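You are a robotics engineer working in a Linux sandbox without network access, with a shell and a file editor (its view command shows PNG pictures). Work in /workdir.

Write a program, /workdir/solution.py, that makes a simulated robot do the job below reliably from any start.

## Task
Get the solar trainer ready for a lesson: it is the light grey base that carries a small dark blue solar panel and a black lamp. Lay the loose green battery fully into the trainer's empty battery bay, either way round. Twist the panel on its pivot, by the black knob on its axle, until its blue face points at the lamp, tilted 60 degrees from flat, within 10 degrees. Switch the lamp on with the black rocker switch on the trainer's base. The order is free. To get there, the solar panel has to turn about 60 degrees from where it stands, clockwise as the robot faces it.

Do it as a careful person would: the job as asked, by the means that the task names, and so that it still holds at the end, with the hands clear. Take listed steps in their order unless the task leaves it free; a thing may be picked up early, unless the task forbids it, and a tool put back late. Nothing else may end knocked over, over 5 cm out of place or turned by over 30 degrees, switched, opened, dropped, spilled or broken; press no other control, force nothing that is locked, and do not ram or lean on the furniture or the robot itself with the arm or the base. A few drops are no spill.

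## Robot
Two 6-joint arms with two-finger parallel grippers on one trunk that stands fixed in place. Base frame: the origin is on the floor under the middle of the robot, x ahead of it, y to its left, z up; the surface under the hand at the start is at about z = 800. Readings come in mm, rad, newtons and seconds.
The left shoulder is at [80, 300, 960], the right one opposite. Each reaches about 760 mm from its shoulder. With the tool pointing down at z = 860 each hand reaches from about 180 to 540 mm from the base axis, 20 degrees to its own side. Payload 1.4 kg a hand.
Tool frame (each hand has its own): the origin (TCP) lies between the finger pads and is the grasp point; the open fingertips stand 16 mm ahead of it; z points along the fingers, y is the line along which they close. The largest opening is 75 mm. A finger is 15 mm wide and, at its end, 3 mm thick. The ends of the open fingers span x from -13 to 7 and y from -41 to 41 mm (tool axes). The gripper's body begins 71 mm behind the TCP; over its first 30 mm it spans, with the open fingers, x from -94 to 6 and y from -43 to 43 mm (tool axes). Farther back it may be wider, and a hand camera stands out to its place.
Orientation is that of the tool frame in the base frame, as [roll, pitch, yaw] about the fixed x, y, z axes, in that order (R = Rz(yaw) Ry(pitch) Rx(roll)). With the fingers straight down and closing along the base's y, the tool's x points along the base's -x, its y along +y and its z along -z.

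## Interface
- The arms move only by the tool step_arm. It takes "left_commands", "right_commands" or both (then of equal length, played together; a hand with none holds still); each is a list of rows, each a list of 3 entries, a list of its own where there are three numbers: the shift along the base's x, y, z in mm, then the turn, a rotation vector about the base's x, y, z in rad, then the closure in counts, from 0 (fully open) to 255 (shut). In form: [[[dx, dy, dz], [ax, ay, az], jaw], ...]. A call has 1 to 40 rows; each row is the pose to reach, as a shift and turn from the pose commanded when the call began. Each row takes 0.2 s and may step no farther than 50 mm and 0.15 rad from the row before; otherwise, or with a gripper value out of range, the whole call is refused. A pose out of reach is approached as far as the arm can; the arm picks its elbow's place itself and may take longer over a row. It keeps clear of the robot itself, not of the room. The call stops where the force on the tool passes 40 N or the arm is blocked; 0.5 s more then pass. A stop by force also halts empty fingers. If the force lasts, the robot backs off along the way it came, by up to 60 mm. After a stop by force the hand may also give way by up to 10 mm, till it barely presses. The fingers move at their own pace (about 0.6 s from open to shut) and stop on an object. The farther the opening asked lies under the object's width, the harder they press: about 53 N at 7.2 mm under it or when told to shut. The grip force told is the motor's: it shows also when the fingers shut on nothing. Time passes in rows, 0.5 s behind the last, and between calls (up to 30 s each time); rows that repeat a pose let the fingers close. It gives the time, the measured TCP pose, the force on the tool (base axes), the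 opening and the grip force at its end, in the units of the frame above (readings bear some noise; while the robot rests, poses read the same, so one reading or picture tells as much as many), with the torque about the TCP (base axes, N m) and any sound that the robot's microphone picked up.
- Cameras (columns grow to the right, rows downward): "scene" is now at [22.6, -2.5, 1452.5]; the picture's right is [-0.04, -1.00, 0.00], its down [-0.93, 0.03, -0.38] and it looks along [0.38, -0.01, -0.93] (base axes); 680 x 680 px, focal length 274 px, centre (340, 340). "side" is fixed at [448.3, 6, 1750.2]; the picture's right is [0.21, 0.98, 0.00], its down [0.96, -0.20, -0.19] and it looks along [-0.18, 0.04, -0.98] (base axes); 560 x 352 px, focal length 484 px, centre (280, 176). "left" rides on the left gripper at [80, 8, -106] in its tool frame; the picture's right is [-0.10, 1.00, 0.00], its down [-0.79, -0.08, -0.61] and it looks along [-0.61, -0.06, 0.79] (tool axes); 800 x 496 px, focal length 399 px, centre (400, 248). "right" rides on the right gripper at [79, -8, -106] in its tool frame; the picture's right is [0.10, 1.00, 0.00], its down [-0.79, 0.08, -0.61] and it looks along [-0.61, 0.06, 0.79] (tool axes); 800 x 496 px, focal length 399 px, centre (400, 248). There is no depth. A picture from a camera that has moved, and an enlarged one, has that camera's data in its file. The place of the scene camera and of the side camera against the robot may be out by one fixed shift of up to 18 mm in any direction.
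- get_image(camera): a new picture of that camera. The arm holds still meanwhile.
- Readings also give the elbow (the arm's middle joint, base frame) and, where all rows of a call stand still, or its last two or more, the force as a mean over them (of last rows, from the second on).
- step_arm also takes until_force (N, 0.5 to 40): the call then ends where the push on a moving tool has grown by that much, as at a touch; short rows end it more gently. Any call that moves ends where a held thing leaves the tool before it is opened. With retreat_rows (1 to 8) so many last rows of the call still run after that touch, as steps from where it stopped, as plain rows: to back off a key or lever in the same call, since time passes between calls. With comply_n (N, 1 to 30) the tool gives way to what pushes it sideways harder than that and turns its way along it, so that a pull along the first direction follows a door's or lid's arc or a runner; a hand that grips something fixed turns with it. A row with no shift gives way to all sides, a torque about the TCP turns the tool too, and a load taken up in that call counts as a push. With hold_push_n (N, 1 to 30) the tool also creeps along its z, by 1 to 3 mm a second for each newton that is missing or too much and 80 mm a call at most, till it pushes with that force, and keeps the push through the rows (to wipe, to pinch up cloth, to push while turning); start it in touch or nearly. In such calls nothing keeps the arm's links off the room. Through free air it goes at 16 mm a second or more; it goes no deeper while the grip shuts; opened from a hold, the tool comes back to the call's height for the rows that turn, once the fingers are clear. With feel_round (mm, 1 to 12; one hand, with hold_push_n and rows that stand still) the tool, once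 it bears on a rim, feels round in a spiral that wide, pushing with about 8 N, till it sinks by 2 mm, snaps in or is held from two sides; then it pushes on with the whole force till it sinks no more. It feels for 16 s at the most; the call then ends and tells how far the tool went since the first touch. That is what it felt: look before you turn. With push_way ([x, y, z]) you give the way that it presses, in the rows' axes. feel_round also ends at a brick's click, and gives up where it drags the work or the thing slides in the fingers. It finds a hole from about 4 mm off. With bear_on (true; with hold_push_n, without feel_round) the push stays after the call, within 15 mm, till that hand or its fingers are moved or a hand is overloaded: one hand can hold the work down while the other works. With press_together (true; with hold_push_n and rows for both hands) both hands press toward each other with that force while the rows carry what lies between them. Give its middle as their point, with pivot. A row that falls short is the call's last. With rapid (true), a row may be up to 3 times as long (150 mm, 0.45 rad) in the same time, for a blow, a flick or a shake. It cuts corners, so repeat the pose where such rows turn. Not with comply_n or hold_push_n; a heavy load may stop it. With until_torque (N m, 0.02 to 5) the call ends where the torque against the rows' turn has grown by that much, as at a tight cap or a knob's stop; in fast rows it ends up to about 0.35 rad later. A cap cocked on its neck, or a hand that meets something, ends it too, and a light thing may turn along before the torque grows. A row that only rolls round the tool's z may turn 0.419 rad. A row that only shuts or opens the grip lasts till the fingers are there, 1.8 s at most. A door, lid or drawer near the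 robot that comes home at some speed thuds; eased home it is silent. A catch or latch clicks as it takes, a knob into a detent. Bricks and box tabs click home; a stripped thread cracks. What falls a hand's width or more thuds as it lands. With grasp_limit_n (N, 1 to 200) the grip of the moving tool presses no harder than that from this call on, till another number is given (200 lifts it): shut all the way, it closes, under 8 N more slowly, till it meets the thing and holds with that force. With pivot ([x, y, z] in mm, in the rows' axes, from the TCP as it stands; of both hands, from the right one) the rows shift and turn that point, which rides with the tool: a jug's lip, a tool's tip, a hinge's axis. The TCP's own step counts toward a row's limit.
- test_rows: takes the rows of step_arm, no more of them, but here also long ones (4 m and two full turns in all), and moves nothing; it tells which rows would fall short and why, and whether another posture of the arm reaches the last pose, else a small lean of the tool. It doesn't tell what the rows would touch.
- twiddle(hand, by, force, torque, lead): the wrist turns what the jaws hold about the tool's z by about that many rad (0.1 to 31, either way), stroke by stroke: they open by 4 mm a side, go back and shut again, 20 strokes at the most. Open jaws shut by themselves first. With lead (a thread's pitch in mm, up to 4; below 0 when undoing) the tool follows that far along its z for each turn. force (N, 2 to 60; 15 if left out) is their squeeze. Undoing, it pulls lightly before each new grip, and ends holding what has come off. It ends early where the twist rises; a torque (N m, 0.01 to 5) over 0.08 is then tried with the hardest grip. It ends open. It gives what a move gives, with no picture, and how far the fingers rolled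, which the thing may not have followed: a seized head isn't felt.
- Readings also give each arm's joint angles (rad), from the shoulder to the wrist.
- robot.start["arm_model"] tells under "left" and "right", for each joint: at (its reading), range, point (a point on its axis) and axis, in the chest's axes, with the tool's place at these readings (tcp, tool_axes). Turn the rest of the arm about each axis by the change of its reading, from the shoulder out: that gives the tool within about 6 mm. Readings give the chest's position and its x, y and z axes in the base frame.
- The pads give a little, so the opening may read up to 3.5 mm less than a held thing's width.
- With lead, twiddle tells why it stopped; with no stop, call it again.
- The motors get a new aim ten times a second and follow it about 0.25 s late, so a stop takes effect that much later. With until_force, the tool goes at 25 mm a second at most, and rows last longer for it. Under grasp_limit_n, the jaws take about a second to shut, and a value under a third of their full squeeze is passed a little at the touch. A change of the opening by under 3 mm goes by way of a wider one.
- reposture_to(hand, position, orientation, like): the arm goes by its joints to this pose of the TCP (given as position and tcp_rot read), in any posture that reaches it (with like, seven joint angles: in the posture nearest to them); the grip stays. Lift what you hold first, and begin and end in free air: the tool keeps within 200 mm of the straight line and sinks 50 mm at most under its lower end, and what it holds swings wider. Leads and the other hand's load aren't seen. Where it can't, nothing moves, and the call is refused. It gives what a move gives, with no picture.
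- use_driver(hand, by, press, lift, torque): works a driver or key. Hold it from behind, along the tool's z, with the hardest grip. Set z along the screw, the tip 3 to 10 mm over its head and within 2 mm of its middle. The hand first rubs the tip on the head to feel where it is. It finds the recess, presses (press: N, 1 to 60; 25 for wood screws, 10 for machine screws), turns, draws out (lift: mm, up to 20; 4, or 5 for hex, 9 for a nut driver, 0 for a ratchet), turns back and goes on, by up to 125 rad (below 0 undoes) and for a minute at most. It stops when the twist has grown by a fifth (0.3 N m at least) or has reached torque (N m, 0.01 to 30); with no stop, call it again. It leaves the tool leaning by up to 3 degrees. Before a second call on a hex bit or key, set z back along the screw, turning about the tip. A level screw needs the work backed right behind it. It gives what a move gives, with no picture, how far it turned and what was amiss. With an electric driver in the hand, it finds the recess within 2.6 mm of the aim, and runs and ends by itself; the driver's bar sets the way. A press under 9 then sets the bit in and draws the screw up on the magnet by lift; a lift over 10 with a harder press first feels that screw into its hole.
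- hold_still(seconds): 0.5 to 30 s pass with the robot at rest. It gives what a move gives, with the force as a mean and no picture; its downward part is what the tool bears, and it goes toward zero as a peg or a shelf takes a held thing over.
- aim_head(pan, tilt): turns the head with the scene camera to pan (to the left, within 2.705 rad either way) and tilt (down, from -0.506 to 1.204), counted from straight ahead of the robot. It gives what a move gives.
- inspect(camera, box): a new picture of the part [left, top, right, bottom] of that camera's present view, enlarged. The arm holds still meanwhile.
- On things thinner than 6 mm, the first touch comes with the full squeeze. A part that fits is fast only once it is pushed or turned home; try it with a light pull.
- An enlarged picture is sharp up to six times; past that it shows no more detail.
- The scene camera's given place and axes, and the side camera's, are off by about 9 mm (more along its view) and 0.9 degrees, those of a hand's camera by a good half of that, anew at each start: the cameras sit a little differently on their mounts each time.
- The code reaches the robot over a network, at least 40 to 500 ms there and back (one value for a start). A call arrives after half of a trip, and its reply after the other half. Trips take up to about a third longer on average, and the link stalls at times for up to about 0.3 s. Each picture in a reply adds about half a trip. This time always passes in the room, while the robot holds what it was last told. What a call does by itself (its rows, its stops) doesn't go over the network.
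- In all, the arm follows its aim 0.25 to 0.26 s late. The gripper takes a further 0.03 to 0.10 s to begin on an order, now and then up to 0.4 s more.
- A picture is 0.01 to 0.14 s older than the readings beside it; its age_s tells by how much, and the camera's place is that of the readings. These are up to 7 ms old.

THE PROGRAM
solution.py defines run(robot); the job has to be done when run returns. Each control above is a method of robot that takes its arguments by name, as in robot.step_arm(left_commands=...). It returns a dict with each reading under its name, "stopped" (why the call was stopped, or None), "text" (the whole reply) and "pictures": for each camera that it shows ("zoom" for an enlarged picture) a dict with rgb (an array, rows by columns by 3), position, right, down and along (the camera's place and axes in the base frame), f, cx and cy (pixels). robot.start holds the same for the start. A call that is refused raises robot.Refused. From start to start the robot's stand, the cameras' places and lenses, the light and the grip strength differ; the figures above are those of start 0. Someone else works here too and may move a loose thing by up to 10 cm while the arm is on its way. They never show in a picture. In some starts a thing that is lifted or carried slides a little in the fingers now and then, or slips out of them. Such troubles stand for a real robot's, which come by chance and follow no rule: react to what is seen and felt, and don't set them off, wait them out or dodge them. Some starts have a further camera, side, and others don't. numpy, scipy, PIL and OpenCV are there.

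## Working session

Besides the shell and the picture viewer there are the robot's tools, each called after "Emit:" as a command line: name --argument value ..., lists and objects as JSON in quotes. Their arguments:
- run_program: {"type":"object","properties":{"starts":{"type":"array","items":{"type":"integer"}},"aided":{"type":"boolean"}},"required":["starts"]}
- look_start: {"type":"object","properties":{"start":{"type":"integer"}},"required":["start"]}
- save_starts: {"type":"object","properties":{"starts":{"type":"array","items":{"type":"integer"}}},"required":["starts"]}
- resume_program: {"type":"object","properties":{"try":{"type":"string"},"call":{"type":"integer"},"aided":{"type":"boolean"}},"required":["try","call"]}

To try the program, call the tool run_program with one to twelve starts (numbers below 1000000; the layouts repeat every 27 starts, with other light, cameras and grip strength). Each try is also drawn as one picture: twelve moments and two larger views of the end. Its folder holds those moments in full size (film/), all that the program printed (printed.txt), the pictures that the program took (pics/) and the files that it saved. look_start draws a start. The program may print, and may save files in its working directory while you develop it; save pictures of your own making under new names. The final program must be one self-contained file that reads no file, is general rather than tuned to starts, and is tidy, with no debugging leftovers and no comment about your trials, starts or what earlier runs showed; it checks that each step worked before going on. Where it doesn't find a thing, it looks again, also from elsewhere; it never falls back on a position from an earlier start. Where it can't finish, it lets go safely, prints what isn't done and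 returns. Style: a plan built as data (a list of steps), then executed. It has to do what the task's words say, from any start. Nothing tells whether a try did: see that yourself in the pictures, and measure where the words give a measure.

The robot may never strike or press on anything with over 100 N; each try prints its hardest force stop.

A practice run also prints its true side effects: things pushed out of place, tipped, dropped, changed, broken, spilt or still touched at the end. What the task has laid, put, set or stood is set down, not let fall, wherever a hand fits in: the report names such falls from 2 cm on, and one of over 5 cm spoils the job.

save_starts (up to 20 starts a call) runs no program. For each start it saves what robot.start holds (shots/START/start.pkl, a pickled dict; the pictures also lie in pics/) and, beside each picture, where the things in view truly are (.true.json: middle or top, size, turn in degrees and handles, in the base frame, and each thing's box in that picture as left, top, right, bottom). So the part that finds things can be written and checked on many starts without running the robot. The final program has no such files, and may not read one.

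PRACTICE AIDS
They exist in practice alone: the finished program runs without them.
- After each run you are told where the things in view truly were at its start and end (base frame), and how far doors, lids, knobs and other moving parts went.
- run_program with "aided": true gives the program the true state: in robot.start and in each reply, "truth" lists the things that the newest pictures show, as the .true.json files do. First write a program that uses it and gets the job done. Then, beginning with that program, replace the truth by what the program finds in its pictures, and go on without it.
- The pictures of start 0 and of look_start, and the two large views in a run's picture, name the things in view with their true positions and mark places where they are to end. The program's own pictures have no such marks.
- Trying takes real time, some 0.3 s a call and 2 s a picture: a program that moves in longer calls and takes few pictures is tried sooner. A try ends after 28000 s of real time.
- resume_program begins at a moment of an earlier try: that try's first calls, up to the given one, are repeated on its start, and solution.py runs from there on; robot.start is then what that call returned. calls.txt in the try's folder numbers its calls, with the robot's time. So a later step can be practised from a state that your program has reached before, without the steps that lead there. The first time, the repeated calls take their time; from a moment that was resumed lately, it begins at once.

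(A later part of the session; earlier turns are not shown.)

View /workdir/pics/m.png

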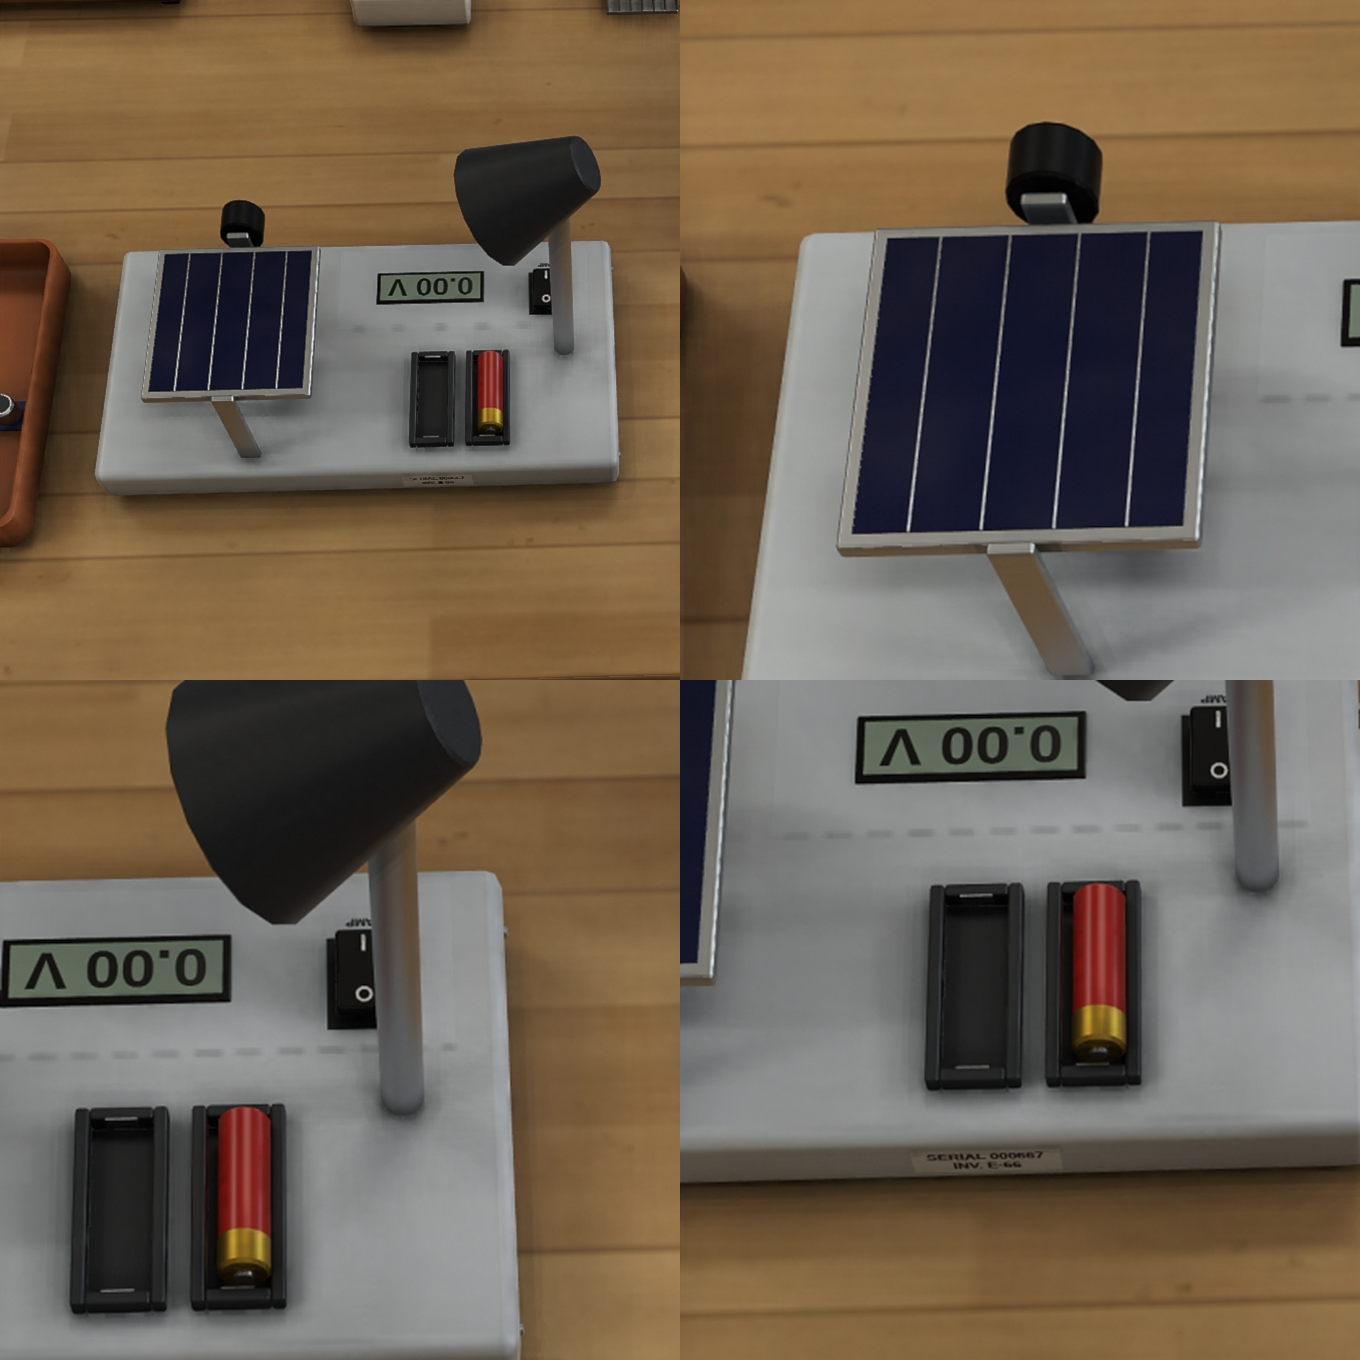

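View /workdir/pics/m2.png

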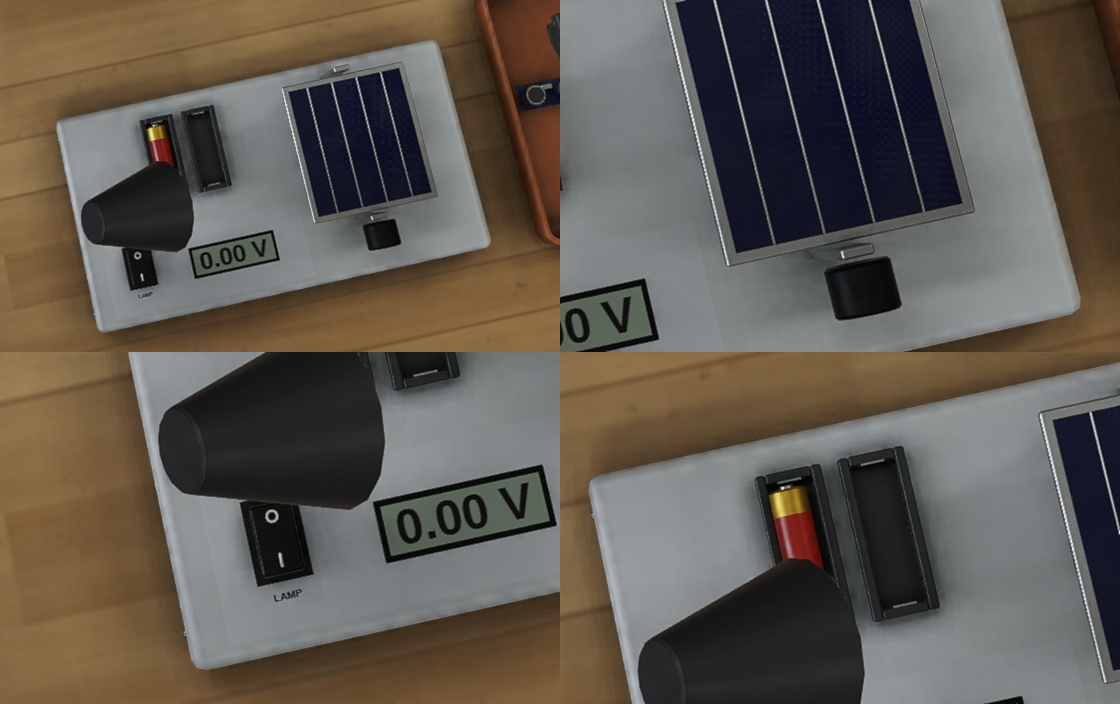

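```bash
mkdir -p /workdir/dev && cd /workdir/dev && cat > kin.py <<'E'
import numpy as np
from scipy.spatial.transform import Rotation as Rot
def rv(v): return Rot.from_rotvec(v).as_matrix()
def logR(R): return Rot.from_matrix(R).as_rotvec()
def rpy(a): return Rot.from_euler('xyz',a).as_matrix()
DOWN=np.diag([-1.,1,-1])
def Rx(d): return rv([np.radians(d),0,0])
def Ry(d): return rv([0,np.radians(d),0])
def Rz(d): return rv([0,0,np.radians(d)])
def rod(a,t):
    K=np.array([[0,-a[2],a[1]],[a[2],0,-a[0]],[-a[1],a[0],0]])
    return np.eye(3)+np.sin(t)*K+(1-np.cos(t))*K@K
class Chain:
    def __init__(s,m,chest=(0,0,960)):
        k=[0,1,3,4,5,6]
        s.at=np.array(m['at'])[k]; s.rng=np.array(m['range'])[k]
        s.pt=np.array(m['point'])[k]+chest; s.ax=np.array(m['axis'],float)[k]; s.ax/=np.linalg.norm(s.ax,axis=1)[:,None]
        s.tcp=np.array(m['tcp'])+chest; s.R=Rot.from_matrix(np.array(m['tool_axes']).T).as_matrix()
    def fk(s,q,full=False):
        R=np.eye(3);t=np.zeros(3);P=[];A=[]
        for i in range(6):
            P.append(R@s.pt[i]+t);A.append(R@s.ax[i])
            r=rod(s.ax[i],q[i]-s.at[i])
            t=R@(s.pt[i]-r@s.pt[i])+t;R=R@r
        p=R@s.tcp+t
        return (p,R@s.R,np.array(P),np.array(A)) if full else (p,R@s.R)
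    def ik(s,p,R,q=None,it=60):
        q=(s.at if q is None else q).copy()
        for _ in range(it):
            p0,R0,P,A=s.fk(q,True)
            e=np.r_[p-p0,200*logR(R@R0.T)]
            if np.linalg.norm(e)<.05: break
            J=np.vstack([np.cross(A,p0-P).T,200*A.T])
            d=np.linalg.solve(J.T@J+100*np.eye(6),J.T@e)
            d*=min(1,.4/np.abs(d).max())
            q=np.clip(q+d,s.rng[:,0],s.rng[:,1])
        return q,np.linalg.norm(e)
    def margin(s,q):
        return np.minimum(q-s.rng[:,0],s.rng[:,1]-q)
E
cat > mv.py <<'E'
class Hand:
    def __init__(s,robot,name,S):
        s.r=robot;s.n=name;s.S=S;s.jaw=0
        s.ch=Chain(robot.start['arm_model'][name])
    def pose(s):
        return np.array(s.S[s.n+'_position']),rpy(s.S[s.n+'_tcp_rot'])
    def rel(s,d,w=(0,0,0),jaw=None,step=25,hold=2,**kw):
        if jaw is not None: s.jaw=jaw
        d=np.array(d,float);w=np.array(w,float)
        n=int(max(1,np.ceil(np.linalg.norm(d)/step),np.ceil(np.linalg.norm(w)/.1)))
        rows=[[list(d*i/n),list(w*i/n),s.jaw] for i in range(1,n+1)]
        rows+=[rows[-1]]*hold
        r=s.r.step_arm(**{s.n+'_commands':rows},**kw); s.S.update(r)
        if r['stopped']: print('STOP',r['stopped'])
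        for k in r:
            if 'reach' in k: print(k,r[k])
        return r
    def go(s,p,R,**kw):
        p0,R0=s.pose()
        return s.rel(np.array(p)-p0,logR(R@R0.T),**kw)
def proj(p,X):
    d=np.array(X,float)-p['position']
    return np.stack([p['cx']+p['f']*(d@p['right'])/(d@p['along']),p['cy']+p['f']*(d@p['down'])/(d@p['along'])],-1)
LOG=[]
def keep(S,r,tag):
    for c,p in r['pictures'].items():
        LOG.append(dict(tag=tag,cam=c,pic=p,S={k:v for k,v in S.items() if k not in('pictures','text')}))
def dump():
    import pickle
    pickle.dump(LOG,open('log.pkl','wb'))
E
cat > reach.py <<'E'
from kin import *
import pickle
d=pickle.load(open('../shots/0/start.pkl','rb'))
L=Chain(d['arm_model']['left']);R_=Chain(d['arm_model']['right'])
def ori(yaw,pitch,roll): return Rz(yaw)@Rx(roll)@Ry(-pitch)@DOWN
if __name__=='__main__':
    for nm,ch,p in (('L knob',L,(554,190,882)),('L knob',L,(554,240,882)),('L bay',L,(465,87,850)),('R bay',R_,(465,137,850)),('L cell',L,(385,-130,815)),('R cell',R_,(385,-130,815))):
        print(nm,p,'  rows: pitch, cols: roll -60..45 (elbow angle or -)')
        for pitch in (0,10,20,30,40):
            out=[]
            for roll in range(-60,46,15):
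                q,e=ch.ik(np.array(p,float),ori(0,pitch,roll))
                out.append('%5.2f'%q[2] if e<1 else '    -')
            print('  ',pitch,' '.join(out))
E
python3 reach.py
```

```text
L knob (554, 190, 882)   rows: pitch, cols: roll -60..45 (elbow angle or -)
   0     -     -     -     -     -     -     -     -
   10  0.99  0.93  0.84  0.69  0.37     -     -     -
   20  1.42  1.34  1.26  1.17  1.05  0.89  0.66     -
   30  1.72  1.64  1.56  1.48  1.39  1.28  1.16  1.03
   40  1.94  1.87  1.81  1.73  1.66  1.58  1.50  1.43
L knob (554, 240, 882)   rows: pitch, cols: roll -60..45 (elbow angle or -)
   0     -     -     -     -     -     -     -     -
   10  0.76  0.79  0.78  0.73  0.62  0.35     -     -
   20  1.30  1.26  1.23  1.19  1.13  1.05  0.94  0.80
   30  1.64  1.59  1.54  1.50  1.45  1.40  1.34  1.27
   40  1.89  1.84  1.80  1.76  1.71  1.67  1.63  1.60
L bay (465, 87, 850)   rows: pitch, cols: roll -60..45 (elbow angle or -)
   0  1.50  1.40  1.28  1.10  0.82     -     -     -
   10  1.80  1.69  1.56  1.40  1.19  0.90     -     -
   20  2.03  1.92  1.80  1.65  1.47  1.24  0.94     -
   30  2.21  2.12  2.00  1.86  1.70  1.51  1.28  0.98
   40  2.35  2.28  2.18  2.05  1.90  1.74  1.56  1.36
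R bay (465, 137, 850)   rows: pitch, cols: roll -60..45 (elbow angle or -)
   0     -     -     -     -     -     -     -  0.76
   10     -     -     -     -     -     -  0.69  1.15
   20     -     -     -     -     -  0.24  1.07  1.39
   30     -     -     -     -     -  0.89  1.30  1.57
   40     -     -     -     -  0.61  1.16  1.47  1.69
L cell (385, -130, 815)   rows: pitch, cols: roll -60..45 (elbow angle or -)
   0  1.65  1.45  1.15  0.59     -     -     -     -
   10  1.83  1.66  1.39  1.00     -     -     -     -
   20  1.97  1.82  1.58  1.24  0.68     -     -     -
   30  2.07  1.94  1.72  1.42  1.00     -     -     -
   40  2.13  2.02  1.83  1.57  1.21  0.62     -     -
R cell (385, -130, 815)   rows: pitch, cols: roll -60..45 (elbow angle or -)
   0     -     -  1.22  1.45  1.62  1.76  1.86  1.92
   10     -  1.18  1.45  1.66  1.83  1.97  2.07  2.14
   20  1.11  1.42  1.66  1.85  2.02  2.16  2.27  2.35
   30  1.38  1.64  1.86  2.04  2.20  2.33  2.44  2.53
   40  1.64  1.87  2.05  2.22  2.36  2.49  2.60  2.67
```

```bash
cd /workdir/dev && cat > exp1.py <<'E'
def ori(yaw,pitch,roll): return Rz(yaw)@Rx(roll)@Ry(-pitch)@DOWN
def run(robot):
    S=dict(robot.start); L=Hand(robot,'left',S); R=Hand(robot,'right',S)
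    T={t['name']:t for t in robot.start['truth']}
    c=np.array(T['solar trainer']['centre'])*[1,1,0]+[0,0,800]
    def zoom(cam,X,h,tag):
        p=robot.get_image(camera=cam)['pictures'][cam] if cam not in Z else Z[cam]
        Z[cam]=p
        u=proj(p,X); H,W=p['rgb'].shape[:2]
        u=np.clip(u,[h,h*H/W],[W-h,H-h*H/W])
        keep(S,robot.inspect(camera=cam,box=[int(u[0]-h),int(u[1]-h*H/W),int(u[0]+h),int(u[1]+h*H/W)]),tag)
    Z={}
    L.go([350,340,1000],ori(0,30,0))
    S.update(robot.aim_head(pan=0.1,tilt=1.0))
    zoom('scene',c+[0,0,70],65,'trainer'); zoom('side',c+[0,0,60],100,'trainer')
    R.go([250,-250,1000],ori(0,20,0))
    for i,(p,o) in enumerate([([300,-50,1050],ori(60,80,0)),([300,-50,1050],ori(60,80,0)@Rz(90)),([300,-50,1050],ori(60,80,0)@Rz(-90))]):
        R.go(p,o,jaw=[0,255,0][i])
        P,Rm=R.pose()
        zoom('scene',P+Rm@[0,0,-100],130,'hand');zoom('side',P+Rm@[0,0,-100],170,'hand')
    R.go([280,-150,1000],ori(30,40,0))
    for p,o in [(c+[-130,-150,130],ori(30,10,0)),(c+[-40,-230,100],ori(20,15,35)),(c+[20,-220,110],ori(0,20,45))]:
        R.go(p,o); keep(S,robot.get_image(camera='right'),'view')
    R.go([300,-250,950],ori(0,10,0),jaw=255); keep(S,robot.get_image(camera='right'),'shut')
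    for p,o in [(c+[-100,60,160],ori(-10,15,-10)),(c+[-100,-10,120],ori(-20,20,-25)),(c+[0,110,170],ori(0,20,-35)),(c+[54,110,150],ori(0,15,-45))]:
        L.go(p,o); keep(S,robot.get_image(camera='left'),'view')
    dump()
E
cat > mk.sh <<'E'
#!/bin/bash
cd /workdir/dev; cat "$@" > ../solution.py
E
chmod +x mk.sh; ./mk.sh kin.py mv.py exp1.py
```

```text
(no output)
```

Emit:
run_program --starts '[0]' --aided true

```text
start 0: the program ran to its end; ended at 48 s after 33 calls; force stops 0; side effects: none; picture: runs/004_start0/film.png
truly, at the start (base frame, mm): green cell middle [335.0, -130.0, 807.0], turned -90.0 degrees; solar trainer right cell bay top [415.0, 87.0, 830.0], turned 90.0 degrees; solar panel middle [445.0, 190.0, 882.0], turned to 0.0 degrees (shut 0.0, open 80.0); solar trainer lamp switch middle [489.0, 20.0, 835.0], turned to -7.0 degrees (shut -7.0, open 7.0); distance sensor middle [428.0, 358.0, 811.0], turned 89.0 degrees; servo middle [431.0, 426.0, 825.0], turned 92.0 degrees; rover kit tray middle [440.0, 470.0, 815.0], turned 90.0 degrees; solar trainer middle [450.0, 130.0, 896.0], turned 90.0 degrees; robot wheel middle [492.0, 454.0, 816.0], turned 89.0 degrees; motor driver module middle [418.0, 490.0, 809.0], turned 91.0 degrees; small motor middle [504.0, 514.0, 812.0], turned 90.0 degrees; red cell middle [415.0, 53.0, 837.0], turned -90.0 degrees; small motor middle [503.0, 553.0, 812.0], turned 90.0 degrees; lab balance side door middle [630.0, -229.0, 992.0], slid to 0.0 (shut 0.0, open 108.0); purple cell middle [767.0, 124.0, 837.0], turned -90.0 degrees; stepper motor middle [690.0, -130.0, 828.0], turned 105.0 degrees
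truly, at the end (base frame, mm): green cell middle [335.0, -130.0, 807.0], turned -90.0 degrees; solar trainer right cell bay top [415.0, 87.0, 830.0], turned 90.0 degrees; solar panel middle [445.0, 190.0, 882.0], turned to 0.0 degrees (shut 0.0, open 80.0); solar trainer lamp switch middle [489.0, 20.0, 835.0], turned to -7.0 degrees (shut -7.0, open 7.0); red cell middle [415.0, 53.0, 837.0], turned -90.0 degrees; solar trainer middle [450.0, 130.0, 896.0], turned 90.0 degrees; distance sensor middle [428.0, 358.0, 811.0], turned 89.0 degrees; servo middle [431.0, 426.0, 825.0], turned 92.0 degrees; lab balance side door middle [630.0, -229.0, 992.0], slid to 0.0 (shut 0.0, open 108.0); robot wheel middle [492.0, 454.0, 816.0], turned 89.0 degrees; stepper motor middle [690.0, -130.0, 828.0], turned 105.0 degrees; rover kit tray middle [440.0, 470.0, 815.0], turned 90.0 degrees; balance pan middle [628.0, -330.0, 893.0], turned 90.0 degrees; motor driver module middle [418.0, 490.0, 809.0], turned 91.0 degrees; small motor middle [504.0, 514.0, 812.0], turned 90.0 degrees; purple cell middle [767.0, 124.0, 837.0], turned -90.0 degrees
truly, parts that move: solar panel turns from 0 (shut) to 80 (open) degrees: 0 at the start, 0 to 0 on the way, 0 at the end; solar trainer lamp switch turns from -7 (shut) to 7 (open) degrees: -7 at the start, -7 to -7 on the way, -7 at the end; lab balance side door slides from 0 (shut) to 108 (open) mm: 0 at the start, 0 to 0 on the way, 0 at the end
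STOP stopped in row 3 (right hand): the arm was blocked; the commanded pose is now the measured one
```

```bash
cd /workdir/dev && cat > mont.py <<'E'
import cv2,numpy as np,pickle,sys
def mont(ims,cols,out='/workdir/pics/m.png',scale=1.0,rgb=True):
    h=max(i.shape[0] for i in ims);w=max(i.shape[1] for i in ims)
    rows=(len(ims)+cols-1)//cols
    M=np.zeros((rows*h,cols*w,3),np.uint8)
    for k,i in enumerate(ims):
        M[k//cols*h:k//cols*h+i.shape[0],k%cols*w:k%cols*w+i.shape[1]]=i[...,::-1] if rgb else i
    if scale!=1: M=cv2.resize(M,None,fx=scale,fy=scale,interpolation=cv2.INTER_AREA)
    cv2.imwrite(out,M)
E
ls ../runs/004_start0; cat ../runs/004_start0/calls.txt | tr '\n' ';'; python3 -c "
from mont import *
L=pickle.load(open('../runs/004_start0/log.pkl','rb'))
for i,l in enumerate(L): print(i,l['tag'],l['cam'],l['S']['right_position'],l['S']['left_position'])
mont([l['pic']['rgb'] for l in L if l['tag']=='hand'][::2]+[l['pic']['rgb'] for l in L if l['tag']=='hand'][1::2],3,scale=.8)
mont([l['pic']['rgb'] for l in L if l['tag'] in('view','shut')],2,'/workdir/pics/m2.png')
"
```

```text
calls.txt
film
film.png
log.pkl
pics
printed.txt
solution.py
1 2.2 s step_arm;2 3.5 s aim_head;3 3.7 s get_image;4 3.9 s inspect;5 4.2 s get_image;6 4.5 s inspect;7 6.8 s step_arm;8 10.8 s step_arm;9 11.0 s inspect;10 11.3 s inspect;11 15.6 s step_arm;12 15.8 s inspect;13 16.1 s inspect;14 23.6 s step_arm;15 23.8 s inspect;16 24.0 s inspect;17 29.1 s step_arm;18 31.6 s step_arm;19 31.8 s get_image;20 34.3 s step_arm;21 34.5 s get_image;22 36.7 s step_arm;23 36.9 s get_image;24 38.2 s step_arm;25 38.3 s get_image;26 40.9 s step_arm;27 41.1 s get_image;28 43.0 s step_arm;29 43.2 s get_image;30 45.8 s step_arm;31 45.9 s get_image;32 47.7 s step_arm;33 47.9 s get_image;0 trainer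 zoom [308.2, -301.4, 884.9] [349.0, 340.5, 999.3]
1 trainer zoom [308.2, -301.4, 884.9] [349.0, 340.5, 999.3]
2 hand zoom [299.9, -50.8, 1057.1] [348.8, 340.5, 999.1]
3 hand zoom [299.9, -50.8, 1057.1] [348.8, 340.5, 999.1]
4 hand zoom [299.7, -48.8, 1049.1] [348.5, 340.6, 998.8]
5 hand zoom [299.7, -48.8, 1049.1] [348.5, 340.6, 998.8]
6 hand zoom [299.8, -51.3, 1050.3] [348.3, 340.6, 998.7]
7 hand zoom [299.8, -51.3, 1050.3] [348.3, 340.6, 998.7]
8 view right [323.2, -20.0, 932.6] [348.2, 340.7, 998.5]
9 view right [406.8, -98.7, 900.9] [348.2, 340.6, 998.5]
10 view right [466.7, -83.9, 904.3] [348.1, 340.6, 998.5]
11 shut right [442.9, -99.7, 903.1] [348.1, 340.6, 998.4]
12 view left [443.0, -99.7, 903.2] [349.1, 190.7, 958.4]
13 view left [443.0, -99.7, 903.3] [352.6, 119.7, 923.8]
14 view left [443.1, -99.7, 903.3] [447.2, 239.8, 969.2]
15 view left [443.1, -99.7, 903.4] [503.1, 239.1, 950.0]
```

View /workdir/pics/m.png

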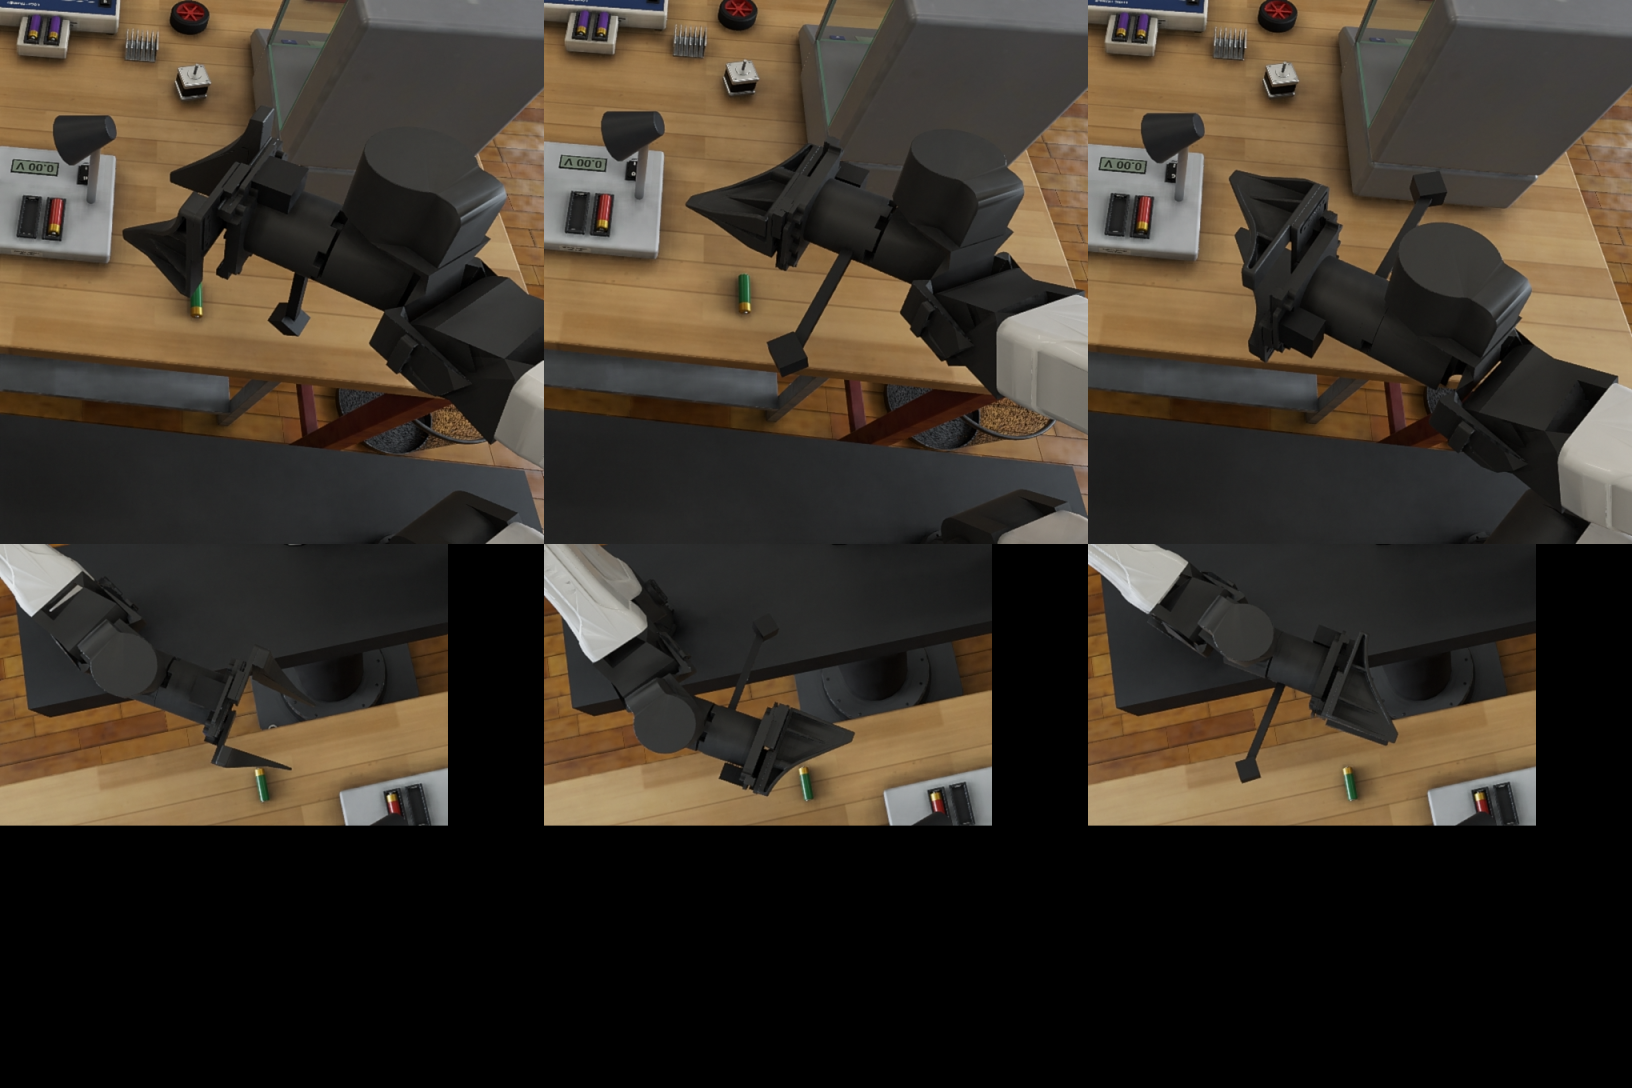

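View /workdir/pics/m2.png

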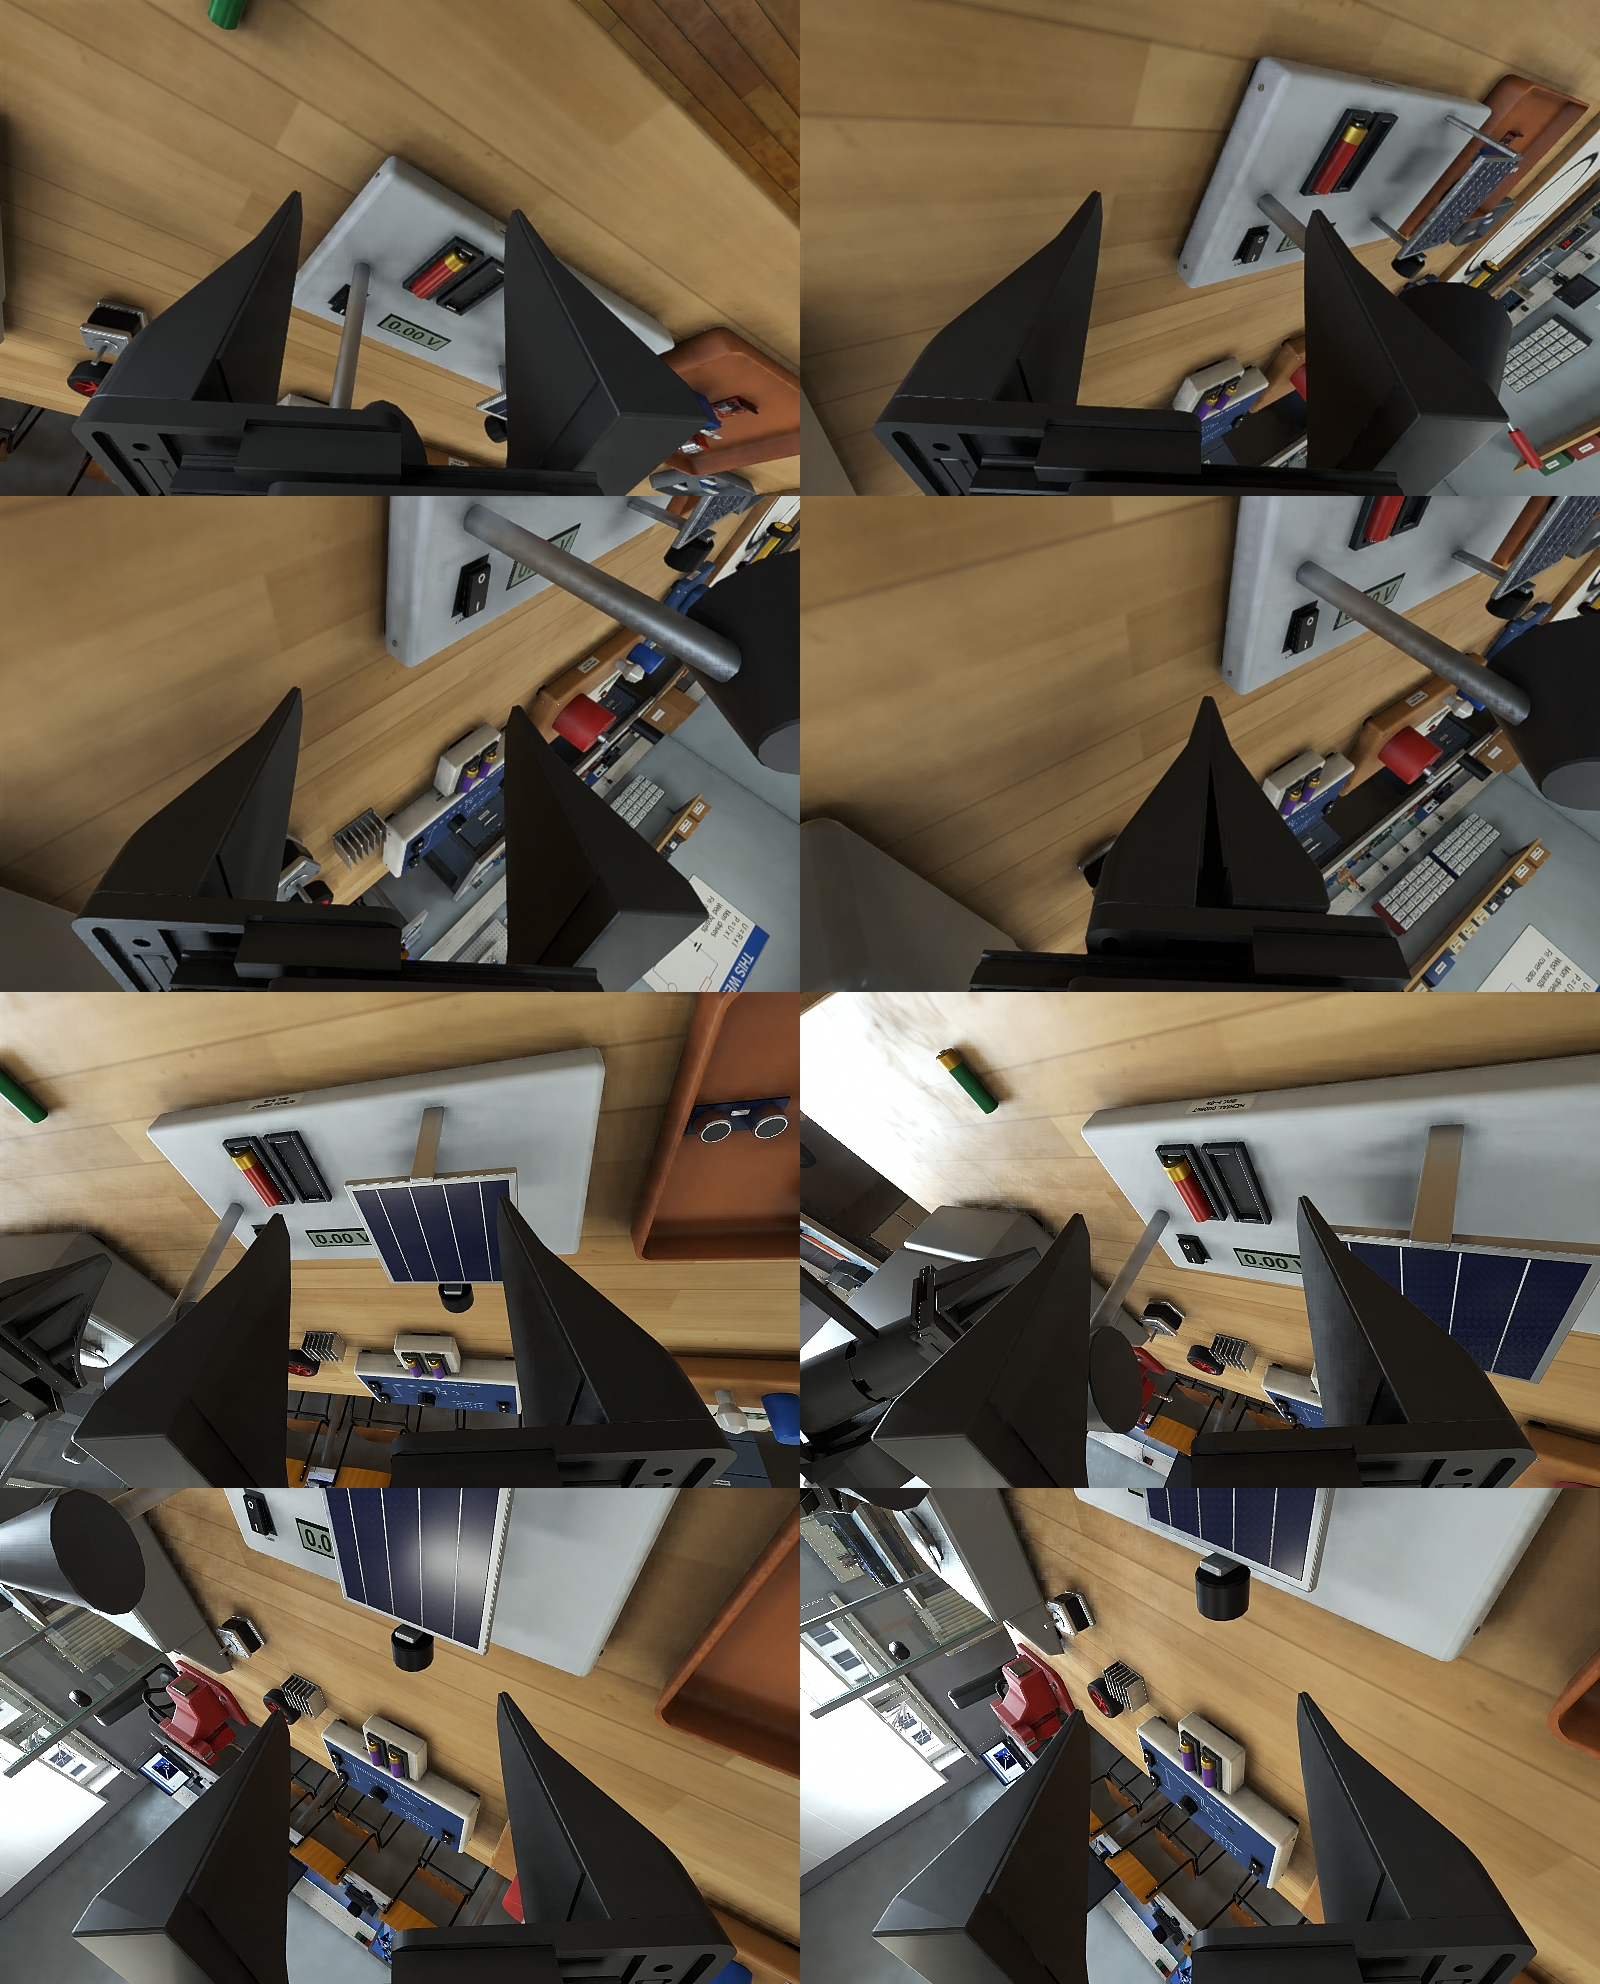

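```bash
cd /workdir/dev && ls ../runs/004_start0/film && python3 -c "
from mont import *
import glob
f=sorted(glob.glob('../runs/004_start0/film/*'))
print(cv2.imread(f[0]).shape)
mont([cv2.imread(f[i]) for i in (8,9)],2,rgb=False)
from kin import *
L=pickle.load(open('../runs/004_start0/log.pkl','rb'))
import json
def cam(f): 
    d=json.load(open(f)); return {k:np.array(v) for k,v in d.items()}
def back(p,u,v,z):
    d=p['along']+p['right']*(u-p['cx'])/p['f']+p['down']*(v-p['cy'])/p['f']
    return (p['position']+d*(z-p['position'][2])/d[2]).round(1)
p=cam('../runs/003_start0/pics/005_zoom.json')
for n,(u,v,z) in dict(bay1=(930-680,885-680,838),bay2=(1024-680,884-680,838),bay3=(925-680,1083-680,838),bay4=(1022-680,1082-680,838),r1=(1048-680,882-680,838),r2=(1141-680,881-680,838),d1=(858-680,715-680,828),d2=(1086-680,712-680,828),d3=(855-680,783-680,828),d4=(1086-680,778-680,828),s1=(1182-680,715-680,829),s2=(1182-680,806-680,828),pole=(1257-680,878-680,828)).items(): print(n,back(p,u,v,z))
p=cam('../runs/003_start0/pics/003_zoom.json')
for n,(u,v,z) in dict(p1=(875-680,228,885),p2=(1221-680,222,885),p3=(837-680,547,885),p4=(1202-680,539,885),b1=(886-680,238,885),b2=(1205-680,232,885),b3=(853-680,533,885),b4=(1184-680,525,885),post1=(988-680,548,888),post2=(1035-680,547,888),post3=(1024-680,195,888),post4=(1067-680,195,888),k1=(1006-680,188,882),k2=(1101-680,188,882),k3=(1055-680,123,894)).items(): print(n,back(p,u,v,z))
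p=cam('../runs/003_start0/pics/002_zoom.json')
for n,(u,v,z) in dict(c1=(124,252,828),c2=(610,241,828),c3=(95,478,828),c4=(620,463,828),f1=(100,495,800),f2=(618,480,800)).items(): print(n,back(p,u,v,z))
"
```

```text
00_0s.png
01_4s.png
02_11s.png
03_11s.png
04_16s.png
05_24s.png
06_29s.png
07_34s.png
08_41s.png
09_41s.png
10_48s.png
11_48s.png
(400, 640, 3)
bay1 [461.   95.1 838. ]
bay2 [460.4  69.2 838. ]
bay3 [397.9  95.  838. ]
bay4 [397.3  69.1 838. ]
r1 [460.8  62.6 838. ]
r2 [460.2  36.9 838. ]
d1 [527.4 118.7 828. ]
d2 [526.1  53.  828. ]
d3 [503.6 118.8 828. ]
d4 [503.  53. 828.]
s1 [523.3  25.3 829. ]
s2 [492.3  25.7 828. ]
pole [467.2   5.  828. ]
p1 [502.  232.1 885. ]
p2 [500.7 140.7 885. ]
p3 [403.  231.8 885. ]
p4 [402.1 140.6 885. ]
b1 [498.7 228.8 885. ]
b2 [497.6 144.8 885. ]
b3 [407.  228.2 885. ]
b4 [406.4 145.3 885. ]
post1 [399.3 192.9 888. ]
post2 [399.2 181.3 888. ]
post3 [509.  192.5 888. ]
post4 [508.5 181.1 888. ]
k1 [516.6 199.6 882. ]
k2 [515.7 174.1 882. ]
k3 [527.4 184.1 894. ]
c1 [548.8 277.2 828. ]
c2 [546.5 -25.7 828. ]
c3 [388.1 276.2 828. ]
c4 [387.1 -25.5 828. ]
f1 [392.8 284.4 800. ]
f2 [391.8 -24.8 800. ]
```

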